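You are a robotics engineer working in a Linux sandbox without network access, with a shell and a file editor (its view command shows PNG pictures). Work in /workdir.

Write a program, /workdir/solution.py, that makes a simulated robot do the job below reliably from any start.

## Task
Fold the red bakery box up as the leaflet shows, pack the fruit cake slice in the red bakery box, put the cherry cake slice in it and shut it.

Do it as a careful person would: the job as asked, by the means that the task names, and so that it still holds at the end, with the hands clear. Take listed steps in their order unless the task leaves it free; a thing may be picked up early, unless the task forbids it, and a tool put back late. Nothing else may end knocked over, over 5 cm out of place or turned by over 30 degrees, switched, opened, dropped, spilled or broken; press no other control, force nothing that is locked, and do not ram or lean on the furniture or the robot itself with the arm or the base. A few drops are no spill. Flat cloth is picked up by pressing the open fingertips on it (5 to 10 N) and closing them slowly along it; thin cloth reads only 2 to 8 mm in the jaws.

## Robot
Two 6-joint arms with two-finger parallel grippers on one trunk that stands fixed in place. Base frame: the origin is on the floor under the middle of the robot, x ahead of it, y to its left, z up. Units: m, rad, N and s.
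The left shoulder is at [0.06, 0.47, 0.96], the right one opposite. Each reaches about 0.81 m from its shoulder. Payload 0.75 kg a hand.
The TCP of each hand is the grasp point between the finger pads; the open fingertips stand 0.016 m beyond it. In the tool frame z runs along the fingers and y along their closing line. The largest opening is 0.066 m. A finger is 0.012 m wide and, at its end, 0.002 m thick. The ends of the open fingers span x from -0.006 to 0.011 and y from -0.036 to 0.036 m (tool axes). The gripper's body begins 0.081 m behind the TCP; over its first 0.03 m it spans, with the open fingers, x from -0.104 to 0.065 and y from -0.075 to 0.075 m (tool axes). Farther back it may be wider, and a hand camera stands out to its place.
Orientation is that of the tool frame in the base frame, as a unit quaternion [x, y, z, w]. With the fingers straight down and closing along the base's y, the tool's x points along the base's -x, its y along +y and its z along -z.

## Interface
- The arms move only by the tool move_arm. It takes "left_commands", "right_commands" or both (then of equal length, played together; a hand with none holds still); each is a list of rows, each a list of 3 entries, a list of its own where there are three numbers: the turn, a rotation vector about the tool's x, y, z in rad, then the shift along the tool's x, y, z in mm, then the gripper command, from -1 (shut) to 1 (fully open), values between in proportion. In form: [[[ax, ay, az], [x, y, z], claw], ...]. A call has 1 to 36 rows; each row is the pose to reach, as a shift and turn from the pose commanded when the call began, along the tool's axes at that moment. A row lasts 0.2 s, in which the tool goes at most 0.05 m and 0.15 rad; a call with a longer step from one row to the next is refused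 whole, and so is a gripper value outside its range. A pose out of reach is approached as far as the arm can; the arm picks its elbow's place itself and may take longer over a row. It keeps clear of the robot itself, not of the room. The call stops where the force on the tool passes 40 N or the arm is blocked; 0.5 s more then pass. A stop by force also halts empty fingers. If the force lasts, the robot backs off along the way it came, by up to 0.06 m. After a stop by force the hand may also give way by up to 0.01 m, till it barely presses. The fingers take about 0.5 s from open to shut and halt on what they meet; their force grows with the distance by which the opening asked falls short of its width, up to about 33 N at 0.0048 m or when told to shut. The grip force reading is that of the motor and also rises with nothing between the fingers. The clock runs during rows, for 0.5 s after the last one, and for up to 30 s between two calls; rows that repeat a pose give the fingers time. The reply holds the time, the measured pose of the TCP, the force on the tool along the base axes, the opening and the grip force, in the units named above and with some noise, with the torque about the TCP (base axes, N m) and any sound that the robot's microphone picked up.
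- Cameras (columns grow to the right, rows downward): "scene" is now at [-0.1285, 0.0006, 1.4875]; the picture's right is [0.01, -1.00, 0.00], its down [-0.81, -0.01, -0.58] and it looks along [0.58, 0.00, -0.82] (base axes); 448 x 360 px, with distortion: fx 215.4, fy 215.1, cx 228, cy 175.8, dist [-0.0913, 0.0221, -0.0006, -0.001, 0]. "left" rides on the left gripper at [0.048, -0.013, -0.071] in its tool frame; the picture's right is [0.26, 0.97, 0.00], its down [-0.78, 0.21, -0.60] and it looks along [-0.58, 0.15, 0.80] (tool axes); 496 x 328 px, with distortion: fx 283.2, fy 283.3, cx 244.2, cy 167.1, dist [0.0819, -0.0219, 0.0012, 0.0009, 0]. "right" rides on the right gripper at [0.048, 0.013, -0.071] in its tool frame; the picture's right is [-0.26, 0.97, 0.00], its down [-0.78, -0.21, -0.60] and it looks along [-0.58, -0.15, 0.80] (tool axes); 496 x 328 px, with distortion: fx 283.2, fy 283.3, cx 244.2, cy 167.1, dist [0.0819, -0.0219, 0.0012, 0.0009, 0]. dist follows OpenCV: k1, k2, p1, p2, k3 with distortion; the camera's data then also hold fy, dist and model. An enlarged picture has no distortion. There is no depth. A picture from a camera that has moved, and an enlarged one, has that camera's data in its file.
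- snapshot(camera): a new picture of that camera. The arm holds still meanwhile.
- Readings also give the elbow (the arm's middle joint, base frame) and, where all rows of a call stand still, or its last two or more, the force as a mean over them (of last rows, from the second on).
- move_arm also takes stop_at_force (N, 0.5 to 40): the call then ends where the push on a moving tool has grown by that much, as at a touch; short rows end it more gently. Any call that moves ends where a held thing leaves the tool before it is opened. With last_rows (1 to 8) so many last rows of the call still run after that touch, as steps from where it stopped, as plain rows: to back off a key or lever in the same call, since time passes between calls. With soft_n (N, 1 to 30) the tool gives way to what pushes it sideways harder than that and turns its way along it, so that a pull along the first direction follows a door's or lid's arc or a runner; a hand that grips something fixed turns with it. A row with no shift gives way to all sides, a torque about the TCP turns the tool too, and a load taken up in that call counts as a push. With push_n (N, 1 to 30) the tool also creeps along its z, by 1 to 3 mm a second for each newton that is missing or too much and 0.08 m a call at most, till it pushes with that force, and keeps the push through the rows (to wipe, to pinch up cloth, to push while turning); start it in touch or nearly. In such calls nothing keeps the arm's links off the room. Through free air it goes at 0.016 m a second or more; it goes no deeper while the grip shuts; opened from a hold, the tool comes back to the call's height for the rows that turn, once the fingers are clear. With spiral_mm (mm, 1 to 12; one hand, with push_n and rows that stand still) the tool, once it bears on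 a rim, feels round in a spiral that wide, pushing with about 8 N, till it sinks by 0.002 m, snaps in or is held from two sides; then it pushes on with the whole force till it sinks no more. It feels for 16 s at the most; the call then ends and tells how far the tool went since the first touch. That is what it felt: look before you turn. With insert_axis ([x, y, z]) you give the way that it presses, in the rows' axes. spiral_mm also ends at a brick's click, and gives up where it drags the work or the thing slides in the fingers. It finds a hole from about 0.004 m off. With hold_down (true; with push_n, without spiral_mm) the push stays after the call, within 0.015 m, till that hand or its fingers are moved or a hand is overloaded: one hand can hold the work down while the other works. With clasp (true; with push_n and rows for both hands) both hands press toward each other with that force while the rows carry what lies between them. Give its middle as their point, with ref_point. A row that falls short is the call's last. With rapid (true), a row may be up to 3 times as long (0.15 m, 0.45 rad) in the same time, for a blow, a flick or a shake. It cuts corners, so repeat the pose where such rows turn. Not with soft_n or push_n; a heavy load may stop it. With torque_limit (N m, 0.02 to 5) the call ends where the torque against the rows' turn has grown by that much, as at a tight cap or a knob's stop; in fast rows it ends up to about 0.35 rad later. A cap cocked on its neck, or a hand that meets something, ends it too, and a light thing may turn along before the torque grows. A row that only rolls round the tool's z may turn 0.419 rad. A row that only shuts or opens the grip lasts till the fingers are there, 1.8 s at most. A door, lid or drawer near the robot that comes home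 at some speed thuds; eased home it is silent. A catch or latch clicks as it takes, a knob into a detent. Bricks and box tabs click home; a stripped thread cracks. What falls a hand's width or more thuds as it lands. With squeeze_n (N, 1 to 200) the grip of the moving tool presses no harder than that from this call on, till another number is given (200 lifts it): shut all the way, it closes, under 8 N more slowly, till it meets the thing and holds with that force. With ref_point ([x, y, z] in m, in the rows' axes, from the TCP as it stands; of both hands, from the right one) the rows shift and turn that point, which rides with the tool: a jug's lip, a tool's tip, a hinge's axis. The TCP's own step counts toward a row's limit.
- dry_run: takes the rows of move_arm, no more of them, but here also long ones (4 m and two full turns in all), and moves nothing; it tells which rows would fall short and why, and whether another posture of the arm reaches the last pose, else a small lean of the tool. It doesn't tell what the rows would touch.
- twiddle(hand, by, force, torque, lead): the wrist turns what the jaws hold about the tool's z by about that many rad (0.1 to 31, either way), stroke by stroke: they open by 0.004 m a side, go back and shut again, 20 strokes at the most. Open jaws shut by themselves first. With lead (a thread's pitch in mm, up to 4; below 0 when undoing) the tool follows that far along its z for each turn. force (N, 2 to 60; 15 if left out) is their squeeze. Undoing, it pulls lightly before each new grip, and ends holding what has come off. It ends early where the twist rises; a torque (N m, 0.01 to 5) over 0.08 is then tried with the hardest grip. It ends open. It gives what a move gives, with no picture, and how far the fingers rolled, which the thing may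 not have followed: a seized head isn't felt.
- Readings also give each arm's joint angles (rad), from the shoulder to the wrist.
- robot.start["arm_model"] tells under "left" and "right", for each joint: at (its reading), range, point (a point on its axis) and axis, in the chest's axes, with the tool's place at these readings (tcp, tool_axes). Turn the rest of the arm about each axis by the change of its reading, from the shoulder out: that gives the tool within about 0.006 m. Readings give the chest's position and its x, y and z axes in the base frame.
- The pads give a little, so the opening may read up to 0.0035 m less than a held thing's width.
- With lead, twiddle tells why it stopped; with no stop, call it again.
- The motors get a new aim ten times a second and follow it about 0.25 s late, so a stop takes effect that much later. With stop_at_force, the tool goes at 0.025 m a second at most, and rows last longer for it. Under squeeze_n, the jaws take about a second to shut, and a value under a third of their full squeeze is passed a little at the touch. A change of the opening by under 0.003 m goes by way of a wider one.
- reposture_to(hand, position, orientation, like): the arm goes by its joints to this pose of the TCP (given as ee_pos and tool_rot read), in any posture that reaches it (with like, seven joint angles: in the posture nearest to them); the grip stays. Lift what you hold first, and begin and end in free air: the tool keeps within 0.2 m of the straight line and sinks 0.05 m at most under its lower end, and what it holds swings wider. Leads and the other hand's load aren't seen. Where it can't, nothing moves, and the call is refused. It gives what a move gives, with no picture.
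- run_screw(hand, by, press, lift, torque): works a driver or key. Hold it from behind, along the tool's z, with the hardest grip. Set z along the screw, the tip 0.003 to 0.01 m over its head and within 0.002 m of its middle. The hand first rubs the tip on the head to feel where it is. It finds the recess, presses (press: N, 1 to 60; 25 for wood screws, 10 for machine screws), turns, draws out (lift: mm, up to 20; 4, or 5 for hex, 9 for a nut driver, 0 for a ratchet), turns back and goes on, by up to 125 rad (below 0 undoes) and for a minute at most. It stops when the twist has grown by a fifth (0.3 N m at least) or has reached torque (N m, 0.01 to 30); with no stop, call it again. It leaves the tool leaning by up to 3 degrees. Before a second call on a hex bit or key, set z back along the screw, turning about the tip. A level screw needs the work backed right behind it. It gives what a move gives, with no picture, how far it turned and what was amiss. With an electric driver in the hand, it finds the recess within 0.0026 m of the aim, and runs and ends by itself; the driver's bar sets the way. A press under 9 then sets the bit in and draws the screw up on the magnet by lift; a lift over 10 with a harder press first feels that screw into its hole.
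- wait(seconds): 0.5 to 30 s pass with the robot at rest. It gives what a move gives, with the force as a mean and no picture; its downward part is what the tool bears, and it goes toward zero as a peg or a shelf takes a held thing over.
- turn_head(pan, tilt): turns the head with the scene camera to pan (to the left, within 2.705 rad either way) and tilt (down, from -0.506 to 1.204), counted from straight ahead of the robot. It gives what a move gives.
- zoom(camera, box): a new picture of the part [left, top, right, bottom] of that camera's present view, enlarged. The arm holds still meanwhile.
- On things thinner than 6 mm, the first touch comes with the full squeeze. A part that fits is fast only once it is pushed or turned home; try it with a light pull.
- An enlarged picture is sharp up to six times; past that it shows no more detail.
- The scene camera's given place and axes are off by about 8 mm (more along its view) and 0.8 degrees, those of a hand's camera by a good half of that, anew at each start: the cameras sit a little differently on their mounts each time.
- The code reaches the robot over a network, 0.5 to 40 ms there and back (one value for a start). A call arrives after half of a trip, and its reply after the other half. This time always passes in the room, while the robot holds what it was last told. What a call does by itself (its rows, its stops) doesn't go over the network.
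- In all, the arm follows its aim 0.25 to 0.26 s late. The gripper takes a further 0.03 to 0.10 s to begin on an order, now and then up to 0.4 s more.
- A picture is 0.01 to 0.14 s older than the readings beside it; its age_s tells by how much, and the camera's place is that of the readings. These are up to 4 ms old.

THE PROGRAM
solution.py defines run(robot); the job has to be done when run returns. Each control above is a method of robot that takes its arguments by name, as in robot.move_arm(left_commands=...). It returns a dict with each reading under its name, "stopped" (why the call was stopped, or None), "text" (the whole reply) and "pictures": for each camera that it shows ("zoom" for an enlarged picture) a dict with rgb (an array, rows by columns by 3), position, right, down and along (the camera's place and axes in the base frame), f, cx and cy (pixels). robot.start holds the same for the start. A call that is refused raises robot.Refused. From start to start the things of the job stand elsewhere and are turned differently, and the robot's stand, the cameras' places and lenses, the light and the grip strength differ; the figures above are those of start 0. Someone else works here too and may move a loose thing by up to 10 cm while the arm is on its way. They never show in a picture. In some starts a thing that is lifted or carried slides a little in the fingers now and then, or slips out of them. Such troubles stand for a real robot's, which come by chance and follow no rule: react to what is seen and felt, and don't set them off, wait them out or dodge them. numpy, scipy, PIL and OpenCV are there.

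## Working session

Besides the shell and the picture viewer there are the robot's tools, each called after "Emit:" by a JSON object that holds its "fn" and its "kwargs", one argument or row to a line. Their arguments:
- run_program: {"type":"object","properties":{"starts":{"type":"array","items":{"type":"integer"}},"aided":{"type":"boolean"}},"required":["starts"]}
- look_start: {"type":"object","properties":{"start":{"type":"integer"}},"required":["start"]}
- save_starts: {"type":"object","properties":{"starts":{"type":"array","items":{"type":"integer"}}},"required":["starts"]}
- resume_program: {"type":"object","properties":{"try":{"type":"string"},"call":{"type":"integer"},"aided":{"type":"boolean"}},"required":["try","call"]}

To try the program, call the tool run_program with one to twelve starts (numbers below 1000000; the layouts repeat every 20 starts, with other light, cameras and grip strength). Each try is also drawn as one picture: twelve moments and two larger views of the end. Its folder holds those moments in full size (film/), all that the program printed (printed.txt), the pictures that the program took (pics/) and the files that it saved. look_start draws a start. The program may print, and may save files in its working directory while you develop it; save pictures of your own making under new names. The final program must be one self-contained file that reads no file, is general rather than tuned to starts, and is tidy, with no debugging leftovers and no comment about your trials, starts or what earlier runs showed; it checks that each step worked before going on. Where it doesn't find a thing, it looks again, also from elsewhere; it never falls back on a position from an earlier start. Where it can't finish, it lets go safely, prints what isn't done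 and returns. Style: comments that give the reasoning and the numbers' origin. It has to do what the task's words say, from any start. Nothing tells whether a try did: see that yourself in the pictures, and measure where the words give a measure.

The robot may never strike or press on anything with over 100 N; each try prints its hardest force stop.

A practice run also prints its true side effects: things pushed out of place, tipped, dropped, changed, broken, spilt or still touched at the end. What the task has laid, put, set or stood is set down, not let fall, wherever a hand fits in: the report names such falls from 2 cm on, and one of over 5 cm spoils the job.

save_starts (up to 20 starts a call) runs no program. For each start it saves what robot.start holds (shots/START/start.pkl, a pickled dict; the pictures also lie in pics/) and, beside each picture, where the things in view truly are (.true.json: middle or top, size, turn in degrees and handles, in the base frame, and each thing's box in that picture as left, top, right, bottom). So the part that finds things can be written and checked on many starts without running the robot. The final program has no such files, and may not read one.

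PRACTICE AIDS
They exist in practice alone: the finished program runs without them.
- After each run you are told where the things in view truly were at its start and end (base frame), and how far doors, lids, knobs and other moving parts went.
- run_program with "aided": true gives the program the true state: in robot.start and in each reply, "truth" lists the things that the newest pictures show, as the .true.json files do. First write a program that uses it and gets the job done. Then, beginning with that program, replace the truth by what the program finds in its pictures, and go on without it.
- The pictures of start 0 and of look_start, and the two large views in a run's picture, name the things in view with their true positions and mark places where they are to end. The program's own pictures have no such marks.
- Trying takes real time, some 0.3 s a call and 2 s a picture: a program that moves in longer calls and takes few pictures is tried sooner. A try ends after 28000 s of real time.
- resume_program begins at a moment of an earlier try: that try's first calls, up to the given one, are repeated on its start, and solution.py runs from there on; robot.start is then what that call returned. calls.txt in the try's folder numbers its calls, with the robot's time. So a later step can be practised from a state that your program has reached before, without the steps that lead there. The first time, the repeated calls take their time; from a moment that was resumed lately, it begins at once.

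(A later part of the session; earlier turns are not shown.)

```bash
cd /workdir; cat src/h_job.py
```

```text
# ------------------------------------------------------------------------------------------------------ the job

# Places (x, y, degrees) where both arms reach the box well for each kind of step; the search begins there.
GOOD_PLACE = {'sideR': (395, 125, 25), 'sideL': (405, 100, 18), 'front': (380, 100, 4), 'lid': (370, 80, 0),
              'pack': (360, 30, 0)}
TABLE_VIEW = ((200, -520), (860, 640), 4.)  # all of the table that an arm could reach, and the scale to draw it at


class Job(Rig):

    def __init__(self, robot):
        super().__init__(robot)
        self.holder = self.worker = self.board = None  # the options that the hands are at; the board's pose
        self.sprung = {}  # the angle that a side, held upright in the jaws, will spring back to
        self.slices = {}  # the pose and the height of the ground of each slice that has been seen
        self.done = set()  # steps that leave nothing to be measured later

    # Finding things

    def begin(self):
        """Finds the flat box and the room, and learns each arm's errors from two views of the box."""
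        for hand in HANDS:
            self.calibrate(hand, self.robot.start['pictures'][hand])
        picture = self.robot.start['pictures']['scene']
        for pan in (None, 0, .35, -.35):
            if pan:
                self.take(self.robot.turn_head(pan=pan, tilt=.95))
            if pan is not None:
                picture = self.snapshot('scene')
                self.scene = {k: v for k, v in picture.items() if k != 'rgb'}
            view = TopView(self.world.camera('scene', picture), *TABLE_VIEW)
            self.world.x[BOX], seen, belied = view.find_box(FLAT, np.r_[view.xy.mean((0, 1)), 0], 180)
            if pan is None:
                self.see_room(picture)
                self.park()
            elif seen > .5 and belied < .15:
                break
        else:
            raise Stuck('the flat box is not in view')
        self.look('scene')
        for first, spots in ((True, ((20, 90), (0, -70))), (False, ((60, -20), (-60, -30)))):
            options = [self.planner.options([h], survey_paths(FLAT, spot), 0) for h, spot in zip(HANDS, spots)]
            try:
                options = self.planner.pair(*options, together=True, least=40)[1]
            except Stuck:
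                options = [self.planner.best(options[0] or options[1])]
            self.ready(*options, parked=set(HANDS) - {o.hand for o in options})
            self.check_box()
            for option in options:
                name, shot, q = self.picture(option.hand)
                if first:
                    self.calibrate(name, shot)
                self.world.fit(name, shot, q, 15)
        self.look('scene')
        self.see_room(picture)
        self.done.add('begin')

    def park(self):
        self.ready(parked=HANDS)

    def see_room(self, picture):
        view, blocks = TopView(self.world.camera('scene', picture), *TABLE_VIEW), self.planner.blocks
        known = view.cover(card_polygons(self.world.angles()), self.world.pose)
        board, seen, _ = view.find_board()
        if seen > .4:
            self.board = board
            blocks['board'] = Block(footprint(BOARD, board), BOARD[2] + SLICE[2] * (not self.slices), 0)
            known |= view.cover([cuboid((*BOARD[:2], 30))], board)
        self.planner.table = view.find_table(known)
        leaflet = view.find_leaflet(known)
        if leaflet is not None:
            blocks['leaflet'] = Block(leaflet, 300, .25)  # a card on a stand that leans back by 14 degrees

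    def find_box(self, span=24, sure=False):
        """Looks for the box near its place; gives how far off it was. `sure` leaves it unless that place is belied."""
        world, picture = self.world, self.picture('scene', 85)
        pose, angles = world.pose, world.angles()
        view = TopView(world.camera(*picture), pose[:2] - 360, pose[:2] + 420, 2.5)
        found, seen, belied = view.find_box(angles, pose, span)
        change = pose_change(relative(pose, found))
        if sure and (~view.red & ~view.dark)[view.cover(card_polygons(angles), pose)].mean() < belied + .06:
            return 0.
        if change > 8 and seen > .2:
            world.x[BOX] = found
            world.box_may_have_moved(6)
            self.goal.clear()
        world.fit(*picture)
        return change

    def check_box(self):
        if self.find_box(sure=True) > 15:
            raise Displaced('the box has been moved')

    def clear_view(self, panels, states):
        """A scene picture of these panels in any of these states. A hand that hides them is taken away."""
        points = np.vstack([outline(state)[edges_of(panels)] for state in states])
        for option in (self.worker, self.holder, None):
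            picture = self.picture('scene')
            at = project(self.world.camera_in_box(*picture), points)
            if sample(robot_mask(picture[1]['rgb']), at[None], 0).mean() < .15:
                break
            if option is not self.worker:
                self.let_go()
            self.ready(parked=[option.hand] if option else HANDS)
        return picture

    def measure(self, creases, expected, loose=False):
        """Measures the creases that a step has bent. `loose` says that no hand held the box meanwhile."""
        if self.sprung:
            self.let_go()
        world, before = self.world, self.world.angles()
        # Any panel that stands may have been nudged.
        world.P[ANGLES, ANGLES] += np.diag([4. * (before[name] > 20) for name in CREASES])
        world.box_may_have_moved(4)
        world.expect({n: a for n, a in expected.items() if a != before[n]}, 5)
        pictures = [self.picture(self.worker.hand)] if self.worker else []
        pictures.insert(0, self.clear_view(moved_by(creases), (before, expected)))
        if loose:
            self.find_box()
        world.fit(*pictures[0], 20, moved_by(creases))
        best = best_angles([world.camera_in_box(*picture) for picture in pictures], before, expected, creases)
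        world.expect({n: best[n] for c in creases for n in (('top', 'inner') if c == 'roll' else (c,))}, 4)
        if 'lock' in self.done:
            best = best_angles([world.camera_in_box(*pictures[0])], best, best, ('front', 'roll'))
            if best['front'] < 68:
                self.done ^= {'lock', 'lock lost'}
                world.expect({name: best[name] for name in ('front', 'top', 'inner')}, 4)
                world.expect(dict.fromkeys(SIDES + FRONT_EARS, 82), 5)
        for picture in pictures:
            world.fit(*picture, 12)

    def in_box(self, pose):
        return relative(self.world.pose, pose)

    def find_slice(self, kind, near):
        """Looks for a slice near a place, then on all of the table, then from a hand's camera."""
        world = self.world
        for source in ('near', 'all', 'right', 'left'):
            if source in HANDS:
                try:
                    paths = survey_paths(world.angles(), self.in_box(np.r_[near, 0])[:2])
                    self.ready(self.planner.best(self.planner.options([source], paths, 0)), parked=[OTHER[source]])
                except Stuck:
                    continue
                camera = world.camera(source, self.snapshot(source), self.q[source])
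            else:
                camera = world.camera('scene', self.zoom(near, 50 if source == 'near' else 130))
            view = TopView(camera, *(TABLE_VIEW[:2] if source == 'all' else (near - 160, near + 160)), 2.5, 25)
            evidence, pose, z = view.cake(kind) * (outside(self.planner.table, view.xy) < 20), np.r_[near, 0], BOARD[2]
            for span, step in ((90, 10), (6, 3)):
                pose, seen, belied = view.search(evidence, [cuboid(SLICE, z)], pose, span, step)
                z = self.ground(pose)
            if seen > .4 and belied < .35:
                self.slices[kind] = fit_slice(camera, pose, z)[0], z
                self.planner.blocks[kind] = Block(footprint(SLICE, self.slices[kind][0]), z + SLICE[2], 0)
                return self.slices[kind]
        raise Stuck(f'the {kind} cake slice is not in view')

    def ground(self, pose):
        if self.board is not None and outside(footprint(BOARD, self.board), pose) < 0:
            return BOARD[2]
        return CARD * (outside(RIMS['floor'], self.in_box(pose)) < 0)

    # Holding and moving the box

    def bear(self, option, press):
        """Presses on the box's floor till the reading shows it; gives the force that had to be asked for."""
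        hand, asked = option.hand, press
        for _ in range(3):
            self.follow({hand: [option.ways[2]._replace(force=-UP * asked)]})
            missing = press - self.borne(hand)
            if missing < 3:
                break
            asked += min(1.2 * missing, 10)
        self.touched(hand, CARD)
        return asked

    def feel(self, hand, way, z):
        """Lowers the fingertips in small steps from where they should touch something at height z, till they do."""
        free = self.borne(hand)
        for depth in 1.8 * np.arange(1, 6):
            self.follow({hand: [way._replace(p=way.p - UP * depth, force=ZERO)]}, 5)
            if self.borne(hand) > max(free, 3) + 3:
                break
        self.touched(hand, z, opening(way.claw))

    def let_go(self):
        holder, self.holder = self.holder, None
        if holder:
            self.follow({holder.hand: holder.ways[2::-1]})
        self.world.expect(self.sprung, 3)
        self.sprung = {}

    def move_box(self, option):
        hand, ways, world = option.hand, option.ways, self.world
        self.let_go()
        self.ready(option, parked=[OTHER[hand]])
        self.check_box()
        self.look(hand)
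        self.do(option, 1, 2)
        slid, force = ways[2].touch[0] == 'table', ZERO
        if slid:
            force = -UP * self.bear(option, 15) + unit(ways[5].p - ways[2].p) * 5
        else:
            self.grip(hand, -1)
        p0, R0 = self.tips(hand)
        self.follow({hand: [way._replace(force=force) for way in ways[3:6]]}, 12, .08)
        p1, R1 = self.tips(hand)
        self.do(option, 6, None)
        turn = 0 if slid else rotvec(R1 @ R0.T)[2]
        world.x[BOX] += np.r_[(rz(world.pose[2]) @ (p1 - rz(turn) @ p0))[:2], turn]
        world.box_may_have_moved(8)
        self.goal.clear()
        self.find_box()
        self.look(hand)

    def places(self, good_place, rim):
        """Places with room for the box and a free way to them, those near the good one first."""
        planner, here, angles = self.planner, self.world.pose, self.world.angles()
        now, tried = outline(angles)[::2], []
        least = min(5, planner.room(here, now) - 3)
        turns = rad(np.arange(-20, 61, 6)) if standing_walls(angles) else [here[2]]
        grid = np.array(list(product(range(310, 480, 10), range(0, 240, 10), turns)))
        for pose in grid[np.argsort(pose_change(grid - [*good_place[:2], rad(good_place[2])]))]:
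            if (all(pose_change(pose - other) > 24 for other in tried) and planner.room(pose, rim) > 10
                    and all(planner.room(here + (pose - here) * t, now) > least for t in (.2, .4, .6, .8))):
                tried.append(pose)
                yield pose

    def arrange(self, choose, states, good_place, good=3.):
        """choose() gives a cost and the hands' options. Where these are poor, the box is moved to a better place."""
        world, planner, rim = self.world, self.planner, np.vstack([outline(state)[::2] for state in states])

        def rate(pose):
            kept, world.x[BOX] = world.pose, pose
            try:
                return choose()
            except Stuck:
                return np.inf, None
            finally:
                world.x[BOX] = kept

        for moves in range(4):
            here = world.pose
            cost, options = rate(here)
            cost = cost if planner.room(here, rim) > 3 else np.inf
            if cost < good + moves:
                return options
            least, lead = cost - .7, None
            for pose in islice(self.places(GOOD_PLACE[good_place], rim), 12):
                there = rate(pose)[0]
                if there < least:
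                    paths = move_paths(world.angles(), relative(here, pose))
                    try:
                        lead = planner.best(planner.options(HANDS, paths, .5))
                    except Stuck:
                        continue
                    least = there
                    if least < good - .3:
                        break
            if lead is None:
                break
            self.move_box(lead)
        options = rate(world.pose)[1]
        if options is None:
            raise Stuck('there is no place for the box at which the hands reach it')
        return options

    def prepare(self, paths, good_place, press=15., spots=FLOOR_SPOTS, walls=None, good=3., upto=None):
        """Chooses a working hand and a holding one, holds the box and brings the worker to its first waypoint."""
        planner, paths, here = self.planner, list(paths), self.world.pose
        states = [way.angles for way in paths[0][1][:upto]]
        states = [states[0], states[len(states) // 2], states[-3], states[-1]]
        if walls is None:  # a pull on a side wall can spring the lock, while jaws on the front wall keep it shut
            walls = ('front',) if 'lock' in self.done else standing_walls(states[0])
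        if 'fruit' in self.done:
            spots = ()
        paths, holds = Paths(paths), Paths(hold_paths(spots, states, walls))

        def choose():
            workers, old = planner.options(HANDS, paths), self.holder
            holders = planner.options({OTHER[option.hand] for option in workers}, holds, 0)
            if old and np.array_equal(self.world.pose, here) and (
                    old.ways[2].touch[0] in walls or any(norm(old.ways[2].p[:2] - xy) < 1 for _, xy in spots)):
                staying = old.ways[:2] + [old.ways[2]._replace(angles=state) for state in states]
                holders = planner.options([old.hand], [(-1., staying)], 0) + holders
            return planner.pair(workers, holders, upto=upto)

        worker, holder = self.arrange(choose, states, good_place, good)
        self.worker = worker
        if self.holder and holder.ways[1] is self.holder.ways[1]:
            self.ready(worker)
        else:
            self.let_go()
            self.ready(worker, holder)
            self.check_box()
            self.look(worker.hand, holder.hand)
            self.do(holder, 1, 2)
            self.holder = holder
            if holder.ways[2].touch[0] == 'table':
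                self.bear(holder, press)
            else:
                self.grip(holder.hand, -1)
                self.follow({holder.hand: [holder.ways[2]._replace(force=-UP * 8)]})
                self.sprung = {name: self.world.angles()[name] for name in SIDES if name in holder.ways[2].touch}
                self.world.expect(dict.fromkeys(self.sprung, 90), 2)
< truncated lines 307-364 >
...  else:  # a side that isn't held upright gives way first, and then the ear digs into the floor
            option = self.prepare(ear_paths(bent(angles, **{side: 90}), name), 'front', spots=(), walls=(side,))
        self.do(option, 1, 2)
        self.do(option, 2, -2)
        self.wait(5)
        self.follow({option.hand: option.ways[5:-3][::-1] + option.ways[-2:]})
        self.measure((name,) if locked else (side, name), bent(angles, **{name: 79}))

    def raise_front(self):
        angles = self.world.angles()
        rise = [bent(angles, front=a, roll=.6 * a) for a in (4, 9, 15, 22) if a > angles['front']] or [angles]
        sweep = [(bent(angles, front=front, roll=roll), *rest) for front, roll, *rest in (
            (38, 20, 6, 50, .3), (60, 28, 12, 50, .6), (85, 36, 14, 46, 1), (92, 65, 14, 40, 1), (92, 100, 14, 34, 1),
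            (88, 70, 14, 40, 1), (70, 55, 14, 44, 1), (48, 46, 14, 44, 1))]
        self.lift('inner', rise, sweep, 3, 'front')
        self.measure(('front', 'roll'), sweep[-1][0])

    def lock_front(self):
        """Rolls the front wall's inner layer over the ears, and rocks it till both tabs click into the floor."""
        angles, clicks = self.world.angles(), self.clicks
        if angles['front'] < 30:
            return self.raise_front()
        option = self.prepare(roll_paths(angles), 'front')
        hand, home, thin = option.hand, option.ways[8]._replace(claw=-1), 0
        self.do(option, 1, 2)
        self.do(option, 2, 8)
        self.grip(hand, -1)
        for _ in range(6):
            self.follow({hand: [home._replace(R=rx(rad(lean)) @ home.R) for lean in (7, 7, 7, -4, -4)]})
            thin += self.width(hand) < 10.5  # three layers of card, with nothing standing between them
            if self.clicks >= clicks + 2 or thin > 1:
                break
        self.follow({hand: [home]})
        self.do(option, -2, None)
        square = bent(angles, front=90, top=76, inner=104, **dict.fromkeys(SIDES + FRONT_EARS, 89.5))
        self.measure(('front', 'roll') * (self.clicks < clicks + 2) or ('front',), square)
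        angles = self.world.angles()
        if self.clicks >= clicks + 2 or angles['front'] > 80 and angle_of(angles, 'roll') > 160:
            self.world.expect({name: square[name] for name in SIDES + FRONT_WALL}, .7)
            self.done = self.done - {'lock lost'} | {'lock'}

    def raise_back(self):
        angles = self.world.angles()
        paths = Paths(tip_paths(angles))
        option = self.prepare_alone(lambda: paths, 'lid')
        self.look(option.hand)
        self.do(option, 1, 2)
        self.grip(option.hand, -1)
        self.do(option, 3, 9)
        self.wait(4)
        self.do(option, 9, -2)
        self.do(option, -2, None)
        self.measure(('back', 'lid'), bent(angles, back=38, lid=6, **dict.fromkeys(BACK_EARS, 84)), loose=True)

    def lean_lid(self):
        angles = self.world.angles()
        option = self.prepare(lean_paths(angles), 'lid', good=4.5, upto=8)
        self.do(option, 1, 8)
        self.wait(3)
        self.do(option, 8, None)
        self.measure(('back', 'lid', 'flap'), bent(angles, back=44, lid=17))
        self.done.add('lean')

    def fold_wing(self, name):
        angles = self.world.angles()
        if angles['back'] < 25:
            return self.raise_back()
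        twist = angles[name] < 35
        option = self.prepare((twist_paths if twist else clamp_paths)(angles, name), 'lid')
        self.do(option, 1, 2)
        self.look(option.hand)
        if twist:
            self.grip(option.hand, -1)
            self.do(option, 2, None)
        else:
            self.do(option, 2, 8)
            self.wait(4)
            self.do(option, 8, None)
        self.measure(('back', 'lid', name), bent(angles, **{name: 56 if twist else 97}))

    def fold_flap(self):
        angles = self.world.angles()
        if angles['back'] < 25:
            return self.raise_back()
        option = self.prepare(flap_paths(angles), 'lid')
        self.do(option, 1, 2)
        self.look(option.hand)
        self.grip(option.hand, -1)
        self.do(option, 2, 8)
        self.wait(2)
        self.do(option, 8, None)
        self.measure(('back', 'lid', 'flap'), option.ways[-1].angles)

    # Packing and shutting

    def packed(self, kind):
        """Whether a slice was last seen lying along a side of the box, clear of the walls and the wings."""
        if kind not in self.slices or self.slices[kind][1] != CARD:
            return False
        pose = self.in_box(self.slices[kind][0])
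        corners = np.abs(placed(cuboid(SLICE), pose)).max(0)
        return corners[0] < 66 and corners[1] < 68 and abs(pose[0]) > 21

    def see_slices(self):
        self.let_go()
        self.park()
        self.find_box()
        for kind in ('cherry', 'fruit'):
            if kind not in self.done:
                known = self.slices[kind][0] if kind in self.slices else self.board
                self.find_slice(kind, np.array([520., -120.]) if known is None else known[:2])
        self.see_room(self.snapshot('scene'))

    def aim_at_slice(self, option, kind, count):
        """Shifts the first waypoints to where the hand's own camera sees the slice."""
        hand, (pose, z) = option.hand, self.slices[kind]
        seen, contrast = fit_slice(self.world.camera(hand, self.snapshot(hand), self.q[hand]), pose, z)
        if contrast < .1:
            raise Displaced(f'the {kind} cake slice has been moved')
        old, new = self.in_box(pose), self.in_box(seen)
        turn = rz(new[2] - old[2])
        option.ways = [way._replace(p=turn @ (way.p - [*old[:2], 0]) + [*new[:2], 0], R=turn @ way.R)
                       for way in option.ways[:count]] + option.ways[count:]

    def draw_nearer(self, kind):
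        """Draws a slice towards the right arm, as far as the board bears it; False if that can't be done."""
        (pose, z), angles = self.slices[kind], self.world.angles()
        ray, away = pose[:2] - SHOULDER['right'][:2] * 1000, rz(pose[2])[:, 1]
        away = away * np.sign(away[:2] @ ray)
        distance = np.clip(norm(ray) - 550, 20, 120)  # an upright hand reaches 590 mm from the shoulder
        while z == BOARD[2] and distance > 10 and outside(footprint(BOARD, self.board), pose - away * distance) > -27:
            distance -= 3
        paths = drag_paths(angles, kind, self.in_box(pose), z, rz(-self.world.pose[2]) @ away, distance)
        try:
            option = self.worker = self.planner.best(self.planner.options(['right'], paths, 0))
        except Stuck:
            return False
        self.ready(option, parked=['left'])
        self.aim_at_slice(option, kind, len(option.ways))
        self.do(option, 1, 2)
        self.feel('right', option.ways[2], z + SLICE[2])
        self.do(option, 2, None, shift=12)
        self.slices[kind] = pose - away * distance, z
        return True

    def pack(self, kind):
        self.see_slices()
        if not self.packed(kind):
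            angles, (pose, z) = self.world.angles(), self.slices[kind]
            takes = self.planner.options(['right'], [g[:2] for g in grasps(angles, kind, self.in_box(pose), z)], 0)
            if (not takes or takes[0].cost > 2.6) and self.draw_nearer(kind):
                return
            self.carry(kind, self.prepare_alone(lambda: pack_paths(angles, kind, self.in_box(pose), z), 'pack', 2.8))
            self.see_slices()
        if self.packed(kind):
            self.done.add(kind)
            del self.planner.blocks[kind]

    def carry(self, kind, option):
        hand = option.hand
        self.aim_at_slice(option, kind, 4)
        self.do(option, 1, 2)
        self.grip(hand, -1, squeeze_n=4)  # a slice weighs about a newton, and gives by a millimetre for each
        try:
            if not -12 < self.width(hand) - SLICE[1] < 6:
                raise Stuck(f'the jaws have missed the {kind} cake slice')
            self.do(option, 3, 6)
            self.do(option, 6, 7, shift=8)
        finally:
            self.grip(hand, option.ways[7].claw, squeeze_n=200)
        self.do(option, 7, None)
        self.slices[kind] = np.r_[placed(option.ways[6].p, self.world.pose)[:2], 0], CARD

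    def shut(self):
        angles, planner = self.world.angles(), self.planner
        if angles['back'] + angles['lid'] > 158:  # the flap is in, and the lid only wants pressing home
            paths = Paths(press_paths(angles))
            self.do(self.prepare_alone(lambda: paths, 'lid'), 1, None)
        else:
            states = stand_states(angles)
            tucks = list(tuck_paths(states[-1]))
            families = [Paths(paths) for paths in (stand_paths(states), steady_paths(states), tucks,
                                                   backstop_paths([way.angles for way in tucks[0][1]]))]

            def choose():
                stands, steadies, tucks, backstops = [planner.options(HANDS, paths, .3) for paths in families]
                cost, (tuck, stand) = planner.pair(tucks, stands, upto=3)
                first, (_, steady) = planner.pair([stand], steadies, together=True)
                last, (_, backstop) = planner.pair([tuck], backstops, together=True)
                return (cost + first - stand.cost + last - tuck.cost) / 2, (stand, steady, tuck, backstop)

            self.close_lid(*self.arrange(choose, states[2:], 'lid', 4.))
        self.park()
        self.wait(3)  # a lid that is going to creep open does so now
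        self.worker = None
        self.measure(('back', 'lid'), bent(angles, back=88, lid=89, flap=90), loose=True)

    def close_lid(self, stand, steady, tuck, backstop):
        self.worker = tuck
        self.let_go()
        self.ready(stand, steady)
        self.check_box()
        self.look(stand.hand, steady.hand)
        self.do(steady, 1, 2)
        self.grip(steady.hand, -1)
        self.do(steady, 2, 3)
        self.do(stand, 1, 7)
        self.do(steady, 7, None)
        last = stand.ways[-1]
        self.world.expect({name: last.angles[name] for name in ('back', 'lid', 'flap')}, 5)
        # The tucking hand takes the lid over, and the other one goes round behind the box.
        self.ready(tuck)
        self.do(tuck, 1, 3)
        self.follow({stand.hand: [last._replace(p=last.p - last.R[:, 2] * 35)]})
        self.ready(backstop)
        self.do(backstop, 3, 4)
        for i in range(4, len(tuck.ways)):  # one at a time, so that the soft arms keep up
            self.follow({option.hand: option.ways[i:i + 1] for option in (tuck, backstop)})
        self.world.expect({'back': 88, 'lid': 89, 'flap': 90}, 5)

    # The order of work

    def steps(self):
        """Each step's name, the test of its being done, what to do till it is, and how often."""
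        def over(**least):
            return lambda: all(self.world.angles()[name] > angle for name, angle in least.items())

        def noted(name):
            return lambda: name in self.done

        def shut():
            angles = self.world.angles()
            return angles['back'] > 80 and angles['back'] + angles['lid'] > 174

        yield 'finding the box', noted('begin'), self.begin, 3
        for name in SIDES[::1 if self.world.pose[2] > .3 else -1]:  # the side that is easier to reach comes first
            yield f'raising {name}', over(**{name: 68}), partial(self.raise_side, name), 14
        for name in FRONT_EARS:
            yield f'folding {name}', over(**{name: 60}), partial(self.fold_ear, name), 4
        yield 'raising the front wall', over(front=30), self.raise_front, 10
        yield 'locking the front wall', noted('lock'), self.lock_front, 5
        for name in BACK_EARS:
            yield f'folding {name}', over(**{name: 60}), partial(self.fold_ear, name), 4
        yield 'raising the back wall', over(back=25), self.raise_back, 4
        yield 'creasing the lid', noted('lean'), self.lean_lid, 3
        for name in WINGS:
            yield f'folding {name}', over(**{name: 86}), partial(self.fold_wing, name), 6
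        yield 'folding the flap', over(flap=35), self.fold_flap, 5
        for kind in ('fruit', 'cherry'):
            yield f'packing the {kind} cake slice', noted(kind), partial(self.pack, kind), 7
        yield 'shutting the box', shut, self.shut, 5

    def clear_hands(self):
        """Lets go of everything, backs each hand out along its fingers and parks it."""
        self.holder = self.worker = None
        self.let_go()
        for hand in HANDS:
            p, R = self.tips(hand)
            claw = max(self.claw[hand], claw_for(24)) if self.width(hand) > 1 else self.claw[hand]
            if p[2] < 200:
                self.goal.pop(hand, None)
                with suppress(Stuck):
                    self.follow({hand: [Way(p - R[:, 2] * away, R, claw, None) for away in (2, 4, 50)]})
        try:
            self.park()
        except Stuck:  # no way is known to be free: straight up is the likeliest
            lines = {h: joint_line(h, [q, q - [0, .3, 0, 0, 0, 0]]) for h, q in self.q.items()}
            self.play({h: [(q, self.claw[h], ZERO) for q in line] for h, line in lines.items()})
            self.park()

    def recover(self):
        """After an upset nothing is taken on trust: the box, its loose creases and the room are seen afresh."""
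        self.clear_hands()
        if 'begin' not in self.done:
            return
        self.world.box_may_have_moved(6)
        self.find_box(48)
        angles = self.world.angles()
        if 'lock' in self.done:
            groups = [('back', 'lid', 'flap')] + [(name,) for name in (WINGS if angles['back'] > 25 else BACK_EARS)]
        else:
            groups = [(name,) for name in SIDES + FRONT_EARS] + [('front', 'roll')]
        for creases in groups:
            self.measure(creases, self.world.angles())
        self.see_room(self.snapshot('scene'))

    def work(self, name, finished, action, tries):
        self.planner.failed, reason = [], 'it did not take'
        for _ in range(tries):
            if finished() and 'lock lost' not in self.done:
                return
            try:
                (self.lock_front if 'lock lost' in self.done else action)()
            except Stuck as trouble:
                reason = str(trouble)
                print(f'{name}: {reason}')
                self.recover()
            if self.worker:
                self.planner.failed.append(self.worker)
        if not finished() or 'lock lost' in self.done:
            raise Stuck(reason)


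def run(robot):
    job = Job(robot)
    steps = job.steps()
    for name, *step in steps:
        try:
            job.work(name, *step)
        except (Stuck, robot.Refused) as trouble:
            with suppress(Stuck, robot.Refused):
                job.clear_hands()
            print(f'Not done: {name} ({trouble}); nor', ', '.join(later[0] for later in steps) or 'anything else')
            return
        print('Done:', name)
```

```bash
cd /workdir; sed -n 300,368p src/h_job.py; cat src/g_paths.py
```

```text
            if holder.ways[2].touch[0] == 'table':
                self.bear(holder, press)
            else:
                self.grip(holder.hand, -1)
                self.follow({holder.hand: [holder.ways[2]._replace(force=-UP * 8)]})
                self.sprung = {name: self.world.angles()[name] for name in SIDES if name in holder.ways[2].touch}
                self.world.expect(dict.fromkeys(self.sprung, 90), 2)
            self.world.box_may_have_moved(3)
        self.look(worker.hand)
        return worker

    def prepare_alone(self, make_paths, good_place, good=3.):
        """The same for one hand, with the other parked. The paths may depend on where the box is."""
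        def choose():
            option = self.planner.best(self.planner.options(HANDS, make_paths(), .5))
            return option.cost, option

        worker = self.worker = self.arrange(choose, [self.world.angles()], good_place, good)
        self.let_go()
        self.ready(worker, parked=[OTHER[worker.hand]])
        self.check_box()
        return worker

    # Folding

    def lift(self, name, rise, sweep, press, good_place, walls=None):
        """Lifts a flat panel by its edge and bends it; False if the pad has plainly lost the edge."""
        angles, d = self.world.angles(), np.array(FREE_EDGE[name][1], float)
        spots = [(cost + abs(y) / 60, d[:2] * x + d[1::-1] * y)
                 for cost, x in ((.4, 55), (0, 30), (0, 0), (.1, -30)) for y in (0, 30, -30)]
        option = self.prepare(lift_paths(angles, name, rise, sweep), good_place, 17, spots, walls)
        hand, ways, risen = option.hand, option.ways, 4 + len(rise)
        self.do(option, 1, 2)
        self.look(hand)
        claw, free_width = ways[2].claw, self.width(hand)
        self.feel(hand, ways[2], 0)  # the rear fingertip finds the table, just outside the edge
        start, slide = self.q[hand], d * ((ways[3].p - self.tips(hand)[0]) @ d + 4)
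        for steps in [((.5, 0), (1, .3), (1, .7), (1, 1), (1, 1))] + [((1, 1), (1, 1))] * 2:
            self.creep(hand, start, [(slide * way, d * press * part, claw) for way, part in steps], 1)
            if self.width(hand) > free_width + .7:  # the push on the edge shows as a slight spreading of the jaws
                break
            slide = slide + d * 2.5
        self.creep(hand, start, [(slide + way.p - ways[3].p, d * press, claw) for way in ways[4:risen]], -1)
        if name in SIDES and angles[name] < 15 and self.width(hand) < free_width + .3:
            self.follow({hand: [ways[0]._replace(p=self.tips(hand)[0] + UP * 30)]})
            return False
        self.do(option, risen, risen + 5)
        self.wait(6)  # a crease takes some seconds to set
        self.do(option, risen + 5, None)
        return True

    def raise_side(self, name):
        angles = self.world.angles()
        rise = [bent(angles, **{name: a}) for a in (9, 19, 30, 42) if a > angles[name]] or [angles]
        sweep = [(bent(angles, **{name: a}), *rest) for a, *rest in (
            (60, 10, 48, .3), (80, 16, 42, .6), (100, 16, 36, .8), (122, 14, 30, 1), (146, 12, 30, 1),
            (120, 14, 30, 1), (95, 16, 36, 1), (74, 16, 40, 1))]
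        lifted = self.lift(name, rise, sweep, 4, name, walls=())
        self.measure((name,), bent(angles, **{name: 80 if lifted else angles[name]}))

    def fold_ear(self, name):
        angles, side, locked = self.world.angles(), PANELS[name].parent, 'lock' in self.done
        if locked:
            option = self.prepare(ear_paths(angles, name), 'lid')
        else:  # a side that isn't held upright gives way first, and then the ear digs into the floor
            option = self.prepare(ear_paths(bent(angles, **{side: 90}), name), 'front', spots=(), walls=(side,))
        self.do(option, 1, 2)
        self.do(option, 2, -2)
        self.wait(5)
# --------------------------------------------------------------------------------------------- the hands' paths

# Each function yields (cost, waypoints) for the ways in which one hand could do a thing. Creased card springs back
# to about 0.6 of its bend beyond the first 12 degrees, so a panel that is to stand upright is bent to about 140.

def upright_tool(flip, lean=0., slant=0.):
    """Fingers down and closing along y, leaning towards +y and slanting about their closing line."""
    return rx(rad(lean)) @ tool_frame(-UP, [0, flip, 0]) @ ry(rad(slant * flip))


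def touching(angles, name, x, y, R):
    """The place of the tips at which the shut fingers just touch a panel's outer face."""
    Q, t = frames(angles)[name]
    points = SHUT_FINGERS @ (Q.T @ R).T + [x, y, 0]
    depths = points[outside(RIMS[name], points) < 0, 2]
    return Q @ [x, y, -CARD / 2 - (depths.max() if len(depths) else 0)] + t


def pushing(angles, name, xy, R, off=0., away=0., touch=()):
    """Shut fingers on a panel's outer face, or `off` it and `away` along the tool."""
    return Way(touching(angles, name, *xy, R) - inward(angles, name) * off - R[:, 2] * away, R, -1, angles,
               (name,) + touch)


def standing_walls(angles):
    return tuple(name for name in SIDES if angles[name] > 70) + (('front',) if angles['inner'] > 80 else ())


def wall_grips(angles, walls):
    """Three waypoints: over a standing wall, astride it, and shut on it at half its height."""
    for name, along, slant, flip in product(walls, (0, -12, 12, -25, 25, -50, 50), range(-50, 51, 10), (1, -1)):
        if name == 'front':
            R, p, touch = upright_tool(flip, 0, slant), np.array([along, -70.6, 29]), FRONT_WALL
            above = p + UP * 55
        else:
            R, touch = tool_frame(-UP, [flip, 0, 0]) @ ry(rad(slant)), (name,)
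            p = np.array([PANELS[name].hinge[0], along, 27])
            above = p - R[:, 2] * 65
        yield .1 + abs(slant) / 40 + abs(along) / 150, [
            Way(at, R, claw, angles, touch) for at, claw in ((above, claw_for(36)), (p, claw_for(36)), (p, -1))]


FLOOR_SPOTS = [(.2 * (abs(x) + abs(y)) / 36, (x, y)) for x, y in product((0, -36, 36), repeat=2)]


def hold_paths(spots, states, walls=()):
    """The box slides at a touch, so one hand holds it: by pressing on its floor, or by a wall."""
    for R, (cost, xy) in product(orientations(), spots):
        p = np.array([*xy, CARD - (SHUT_FINGERS @ R[2]).min()])
        yield cost + tilt_of(R) / 40, ([Way(p - R[:, 2] * away, R, -1, states[0], ('table',)) for away in (70, 12)]
                                       + [Way(p, R, -1, angles, ('table',)) for angles in states])
    for cost, ways in wall_grips(states[0], walls):
        yield cost, ways + [ways[2]._replace(angles=angles) for angles in states[1:]]


def move_paths(angles, goal):
    """The box is led by a standing wall. While it is flat a fingertip slides it, without turning it."""
    walls = standing_walls(angles)

    def along(way, t):
        return way._replace(p=placed(way.p, goal * t), R=rz(goal[2] * t) @ way.R, carried=goal * t)

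    for cost, ways in wall_grips(angles, walls) if walls else hold_paths([(0, (0, 30)), (.2, (0, 0))], [angles]):
        yield cost, ways + [along(ways[2], t) for t in (.33, .67, 1)] + [along(way, 1) for way in ways[1::-1]]


def survey_paths(angles, spot):
    """Poses from which a hand's camera looks at a spot of the flat box."""
    for R, distance in product(orientations((0, 15, 30, 45)), (230, 320)):
        ray = R @ unit([-.46, 0, .89])  # the part of the camera's view that the fingers leave free
        if ray[2] < -.55:
            p = np.array([*spot, 0]) - ray * distance - R @ [45, 0, -87]
            yield tilt_of(R) / 30 + 4 * max(0, ray[2] + .75) + (distance - 230) / 90, [Way(p, R, 1, angles)] * 2


# The free edge by which a flat panel is lifted, and the direction from there to its crease.
FREE_EDGE = {'sideR': ((127.8, 0), (-1, 0, 0)), 'sideL': ((-127.8, 0), (1, 0, 0)), 'inner': ((0, -181.2), (0, 1, 0))}


def lift_paths(angles, name, rise, sweep):
    """No finger gets under flat card, but a rubber pad pressed against the cut edge carries it up by friction.

    The jaws are open, with the rear finger's pad at the edge. `rise` holds the states while the pad carries it.
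    In `sweep` the fingertip has got behind the panel and bends it: state, depth behind the edge, opening, and
    the share of the extra lean that makes room for the other hand."""
    xy, d = map(np.array, FREE_EDGE[name])
    touch = ('table',) + family('front' if name == 'inner' else name)
    for along, slant, flip in product((0, -18, 18, -42, 42), (0, -8, 8, -16, 16), (1, -1)):
        for more_lean, more_slant in ((0, 0), (12, 0), (24, 0)) + ((0, 14), (14, 14)) * (slant != 0):
            def way(state, depth=0., width=50., share=0., back=0., up=0., floor=False):
                lean = rad(8 + more_lean * share)  # lifts the leading finger off the card
                ahead = d * np.cos(lean) + UP * np.sin(lean)
                R = tool_frame(d * np.sin(lean) - UP * np.cos(lean), ahead * flip)
                R = R @ ry(rad(slant + np.sign(slant) * more_slant * share))
                depth -= 3 * (name == 'inner' and abs(along) > 24)  # the tabs stand out
                p = on_panel(state, name, *(xy + d[:2] * depth + np.abs(d[1::-1]) * along), -CARD / 2)
                p = p * [1, 1, not floor] + ahead * width / 2 - d * back + UP * (up + 5 * abs(R[2, 0]))
                return Way(p, R, claw_for(width), state, touch)

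            yield abs(slant) / 10 + abs(along) / 50 + (more_lean + more_slant) / 40, (
                [way(angles, back=back, up=up, floor=True) for back, up in ((8, 60), (7, 10), (4, 0), (0, 0))]
                + [way(state) for state in rise] + [way(*step) for step in sweep]
                + [way(*sweep[-1], back=8), way(*sweep[-1], back=10, up=45)])


def ear_paths(angles, name):
    """A fingertip pushes an upright ear round, far past square, and comes back with it."""
    xy = np.sign(PANELS[name].outline[1]) * [108, 109]
    states, rest = between_states(angles, bent(angles, **{name: 138}), 7), bent(angles, **{name: 70})
    for R in orientations((0, 12, 22, 30, 37, 44)):
        first, last = [inward(state, name) @ R[:, 2] for state in (states[0], states[-1])]
        if first > -.8 and last > -.45:
            yield 2 * max(0, .2 - last) + tilt_of(R) / 40, (
                [pushing(angles, name, xy, R, 18, 60), pushing(angles, name, xy, R, 16)]
                + [pushing(state, name, xy, R) for state in states]
                + [pushing(rest, name, xy, R, 8), pushing(rest, name, xy, R, 12, 55)])


def roll_paths(angles):
    """One finger rolls the inner layer over and down while the other backs the front wall from outside."""
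    roll, front = angle_of(angles, 'roll'), angles['front']
    for x, slant, flip in product((-35, 35), range(-30, 31, 10), (1, -1)):
        def way(front, roll, lean, width=None, back=0., up=0., push=0.):
            state, R = bent(angles, front=front, roll=roll), upright_tool(flip, lean, slant)
            ahead, leading = R[:, 1] * flip, on_panel(state, 'inner', x, -176, -CARD / 2) + [0, -back, up]
            width = (leading[1] + 75.5) / ahead[1] if width is None else width
            return Way(leading - ahead * width / 2, R, claw_for(width), state, ('table',) + FRONT_WALL, -UP * push)

        yield 1.2 + abs(slant) / 30, [
            way(front, roll, 20, 54, 22, 50), way(front, roll, 20, 54, *((18, 0) if front + roll < 120 else (0, 18))),
            way(80, roll + 10, 20, 54, 2), way(90, max(65, roll + 18), 20, 54, push=2),
            way(90, max(100, roll + 24), 20, push=5), way(90, 125, 18, push=6), way(90, 145, 12, push=6),
            way(90, 162, 3, push=6), way(90, 180, 0, push=4), way(90, 180, 0, 30, -10), way(90, 180, 0, 30, -10, 55)]


def tip_paths(angles):
    """The lid is too heavy for a pad's friction. So the empty tray is tipped over on to it, the table bends the
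    back crease, and the lid comes up as the tray is set down again."""
    crease, rest = np.array([0, 74, CARD / 2]), bent(angles, back=36)
    for cost, ways in wall_grips(angles, ('front',)):
        held = ways[2]
        tipped = [held._replace(p=crease + rx(-rad(t)) @ (held.p - crease), R=rx(-rad(t)) @ held.R, angles=FLAT,
                                force=-UP * min(8, t / 3)) for t in np.linspace(0, 97, 7)[1:]]
        seated = [held._replace(R=rx(rad(t)) @ held.R, angles=rest, force=-UP * 10) for t in (0, 8, 8)]
        yield cost, ways + tipped + tipped[-2::-1] + seated + [way._replace(angles=rest) for way in ways[::-1]]


def lean_paths(angles):
    """A fingertip leans the lid forward from behind, which sets it steeper and starts its own crease."""
    steps = ((52, 4), (65, 12), (72, 25), (78, 37), (83, 47), (72, 40), (56, 28), (42, 19))
    states = [angles] + [bent(angles, back=back, lid=max(lid, angles['lid'])) for back, lid in steps]
    for R, x in product(orientations((30, 40, 50), range(225, 316, 15)), (0, -20, 20)):
        def way(state, *clear):
            return pushing(state, 'flap', (x, 270), R, *clear, touch=('lid',))

        yield abs(tilt_of(R) - 42) / 30 + abs(R[0, 2]) + abs(x) / 50, (
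            [way(angles, 14, 55), way(angles, 12)] + [way(state) for state in states]
            + [way(states[-1], 12), way(states[-1], 16, 55)])


def pinch_paths(name, xy, states, slants, width):
    """The jaws take a panel of the lid from beyond the lid's end, and turn with it through these states."""
    for slant, flip in product(slants, (1, -1)):
        grip = tool_frame(rz(rad(slant)) @ [0, -1, 0], UP * flip)

        def way(state, claw, away=0.):
            R = frames(state)[name][0] @ grip
            return Way(on_panel(state, name, *xy) - R[:, 2] * away, R, claw, state, (name, 'lid'))

        yield abs(slant) / 40, ([way(states[0], claw_for(width), away) for away in (65, 0)]
                                + [way(state, -1) for state in states]
                                + [way(states[-1], claw_for(width), away) for away in (0, 50)])


def twist_paths(angles, wing):
    """The wrist's roll gives a pinched wing its first bend."""
    side = np.sign(PANELS[wing].hinge[0])
    for extra, back in ((-1.5, angles['back']), (-.7, 80)):
        states = between_states(angles, bent(angles, back=back, **{wing: 112}), 6)
        states += between_states(states[-1], bent(angles, **{wing: 56}), 3)[1:]
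        for cost, ways in pinch_paths(wing, (101 * side, 232), states, -side * np.arange(10, 41, 5), 30):
            yield cost + extra, ways


def clamp_paths(angles, wing):
    """The jaws squeeze a wing flat against the lid, after which it rests a little past square and clears the wall."""
    out = np.array([np.sign(PANELS[wing].hinge[0]), 0, 0])
    for flip, (extra, steeper) in product((1, -1), ((-1.5, 8), (-.7, 35))):
        def way(state, tilt=0., width=None, off=0., away=0.):
            # The pads stand astride the crease, on the two outer faces, 28 mm from it.
            half, F = rad(180 - state[wing]) / 2, frames(state)['lid'][0]
            c, s = np.cos(half), np.sin(half)
            R = rx(-rad(tilt)) @ tool_frame(-F[:, 1], F @ (UP * c + out * s) * flip)
            p = on_panel(state, 'lid', 72 * out[0], 233) + F @ (UP * s - out * c) * (28 * c - CARD / 2 * s - 5 - off)
            return Way(p - R[:, 2] * away, R, claw_for(56 * s + CARD * c if width is None else width), state,
                       (wing, 'lid') + ('flap',) * (off == 0))

        def at(angle):
            return bent(angles, back=min(88, angles['back'] + steeper), **{wing: angle})

        rest = bent(angles, **{wing: 96})
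        yield extra, [way(angles, 10, 64, 32, 50), way(angles, 10, 64, 32), way(angles, 10, 64),
                      way(at(angles[wing]), 10), way(at(100), 7), way(at(125), 3), way(at(150)), way(at(172), 0, 0),
                      way(at(140), 2), way(at(105), 7, 50), way(rest, 7, 62, 30), way(rest, 7, 62, 30, 60)]


def flap_paths(angles):
    """The pinched flap is stood up while the lid leans back.

    The lid has no catch. The flap is creased only lightly, so that its spring wedges it behind the front wall."""
    bend, rest = bent(angles, back=18, lid=6, flap=106), bent(angles, back=30, lid=10, flap=52)
    states = between_states(angles, bend, 6) + between_states(bend, rest, 3)[1:]
    for x in (0, -15, 15):
        for cost, ways in pinch_paths('flap', (x, 291), states, (0, -10, 10, -20, 20), 36):
            yield cost + abs(x) / 60, ways


# The slices lie side by side along y, 12 mm apart: that leaves room for a finger on either side of each, and for
# the wings. They are carried no higher than it takes to pass over the 54 mm walls.
SLICE_PLACE, CARRY_HEIGHT = {'fruit': (30., 2.), 'cherry': (-30., 2.)}, 68.


def grasps(angles, kind, pose, z):
    """Ways to take a slice across its width and lift it, and the tool's slant and height on the slice."""
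    for lean, slant, flip in product((0, -6, 6, -12, 12), (0, -12, 12, -22, 22, -30, 30), (1, -1)):
        R, height, touch = rz(pose[2]) @ upright_tool(flip, lean, slant), 8 + abs(lean) / 6, (kind, 'board', 'floor')
        p = np.array([*pose[:2], z + height])
        ways = [Way(p - R[:, 2] * 70, R, 1, angles), Way(p, R, 1, angles, touch + SIDES),
                Way(p, R, -1, angles, touch), Way(p + UP * 28, R, -1, angles, touch)]
        yield abs(lean) / 10 + abs(slant) / 40, ways, upright_tool(flip, 0, slant), height


def pack_paths(angles, kind, pose, z):
    """A slice is taken at `pose` (in the box frame), carried over the wall and set down in its place."""
    for (cost, ways, grip, height), turn in product(grasps(angles, kind, pose, z), (90, -90)):
        R = rz(rad(turn)) @ grip
        over, down = [np.array([*SLICE_PLACE[kind], level + height]) for level in (CARRY_HEIGHT, CARD - 2)]
        # Farther out than 165 mm, the half diagonals of box and slice, the slice passes the box at any height.
        share = min(1, 165 / norm(pose[:2]))
        near = np.r_[pose[:2] * share, over[2]]
        halfway = blend(ways[3], (over, R), 1 - share)[1]
        touch, free = SIDES + ('fruit', 'cherry'), claw_for(SLICE[1] + 7)
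        yield cost, ways + [Way(near, halfway, -1, angles), Way(over, R, -1, angles), Way(down, R, -1, angles, touch),
                            Way(down + UP * 2, R, free, angles, touch), Way(over + UP * 10, R, free, angles)]


def drag_paths(angles, kind, pose, z, away, distance):
    """A slice beyond the reach of an upright hand is drawn nearer by a fingertip that rests on its middle."""
    for tilt, swing, flip, upright in product(range(10, 50, 3), (0, -15, 15, -30, 30), (1, -1), (0, 12, 24)):
        ahead = rz(rad(swing)) @ away

        def way(share, up=0., push=0.):
            t = rad(max(0, tilt - upright * share))
            R = tool_frame(ahead * np.sin(t) - UP * np.cos(t), np.cross(UP, ahead) * flip)
            corner = SHUT_FINGERS[np.argmin(SHUT_FINGERS @ R[2])] * [1, 0, 1]
            p = np.array([*pose[:2], z + SLICE[2] + up]) - away * (3 + distance * share) - R @ corner
            return Way(p, R, -1, angles, (kind, 'board'), -UP * push)

        yield tilt / 50 + abs(swing) / 100 + upright / 80, (
            [way(0, 45), way(0, 5)] + [way(share, 0, 6) for share in (0, .5, 1)] + [way(1, 45)])


def stand_states(angles):
    """The states while the lid is pushed upright by its flap, waypoint for waypoint."""
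    steps = ((52, 13, 3), (64, 19, 6), (72, 25, 8)) + ((78, 32, 9),) * 4
    return [angles] * 3 + [bent(angles, back=max(back, angles['back']), lid=max(lid, angles['lid']),
                                flap=angles['flap'] + flap) for back, lid, flap in steps]


def stand_paths(states):
    for R, x in product(orientations((30, 40, 48), range(210, 316, 15)), (-30, 0, 30)):
        yield abs(tilt_of(R) - 40) / 30 + abs(R[0, 2]) / 2 + abs(x) / 100, [
            pushing(state, 'flap', (x, 288), R, *clear, touch=('lid',))
            for state, clear in zip(states, [(18, 55), (16, 0)] + [()] * 8)]


def steady_paths(states):
    """The jaws hold the front wall till the lid stands, and lean out from under the flap as they leave."""
    steps = ([(0, 36, -70.6, 88, 0), (0, 36, -70.6, 33, 0)] + [(0, 0, -70.6, 33, 8)] * 5
             + [(8, 40, -68, 35, 0), (32, 44, -70, 55, 0), (36, 44, -108, 100, 0)])
    for x, slant, flip, keep in product((0, -12, 12), range(-30, 31, 10), (1, -1), (0, 1)):
        yield abs(slant) / 40 + abs(x) / 60, [
            Way(np.array([x, y, z]), upright_tool(flip, lean, slant * (keep or not lean)), claw_for(width), state,
                FRONT_WALL, -UP * push) for (lean, width, y, z, push), state in zip(steps, states)]


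# Back, lid and flap, and the push on the flap. Its tip has to be inside the front wall when the lid is at 72.
TUCK = ((86, 36, 75, 1), (88, 48, 88, 3), (88, 58, 100, 4), (88, 66, 108, 4), (88, 72, 106, 3), (88, 78, 104, 2))


def press_ways(angles, x, R):
    """Shut fingers press the lid home, near its front edge."""
    shut, p = bent(angles, back=90, lid=90, flap=90), np.array([x, -42, 54 - (SHUT_FINGERS @ R[2]).min()])
    return [Way(p + UP * up, R, -1, state, ('lid', 'flap'), -UP * push)
            for up, state, push in ((52, angles, 0), (28, angles, 0), (0, shut, 7), (0, shut, 7), (55, shut, 0))]


def press_paths(angles):
    for R in orientations((0, 12, 24, 36)):
        yield tilt_of(R) / 40, press_ways(angles, 0, R)


def tuck_paths(angles):
    """With the jaws astride the flap's crease, the front finger presses the flap in while the rear one brings the
    lid down."""
    states = [bent(angles, back=back, lid=lid, flap=flap) for back, lid, flap, _ in TUCK]
    for x, slant, lean, flip in product((-25, 0, 25), range(-30, 31, 10), (18, 26), (1, -1)):
        R = upright_tool(flip, lean, slant)

        def way(state, push=0., up=0., off=0.):
            p = on_panel(state, 'flap', x, 288, -CARD / 2 - 1 - off) + R[:, 1] * flip * 16 + UP * up
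            return Way(p, R, claw_for(32), state, ('flap', 'lid') + FRONT_WALL, inward(state, 'flap') * push)

        yield abs(slant) / 40 + abs(x) / 60, (
            [way(angles, 0, 45), way(angles, 0, 14), way(angles, 1), way(angles, 1)]
            + [way(state, step[3]) for state, step in zip(states, TUCK)]
            + [way(states[-1], 0, 4, 9), way(states[-1], 0, 40, 9)] + press_ways(states[-1], x, R))


def backstop_paths(states):
    """Shut fingers stand behind the back wall, or the tuck would push the box away."""
    for R in orientations((15, 25, 35), range(225, 316, 15)):
        fingers = SHUT_FINGERS @ R.T
        y = 75.5 - fingers[fingers[:, 2] < 26, 1].min()

        def way(state, off=0., up=0., push=0.):
            p = np.array([0, y + off + 51 * np.cos(rad(state['back'])), 28 + up])
            return Way(p, R, -1, state, ('back', 'lid'), np.array([0, -push, 0]))

        yield abs(tilt_of(R) - 25) / 30 + abs(R[0, 2]), (
            [way(states[0], 30, 50)] * 3 + [way(states[3], 8)] + [way(state, push=2) for state in states[4:9]]
            + [way(state, 2) for state in states[9:-1]] + [way(states[-1], 25, 60)])
```

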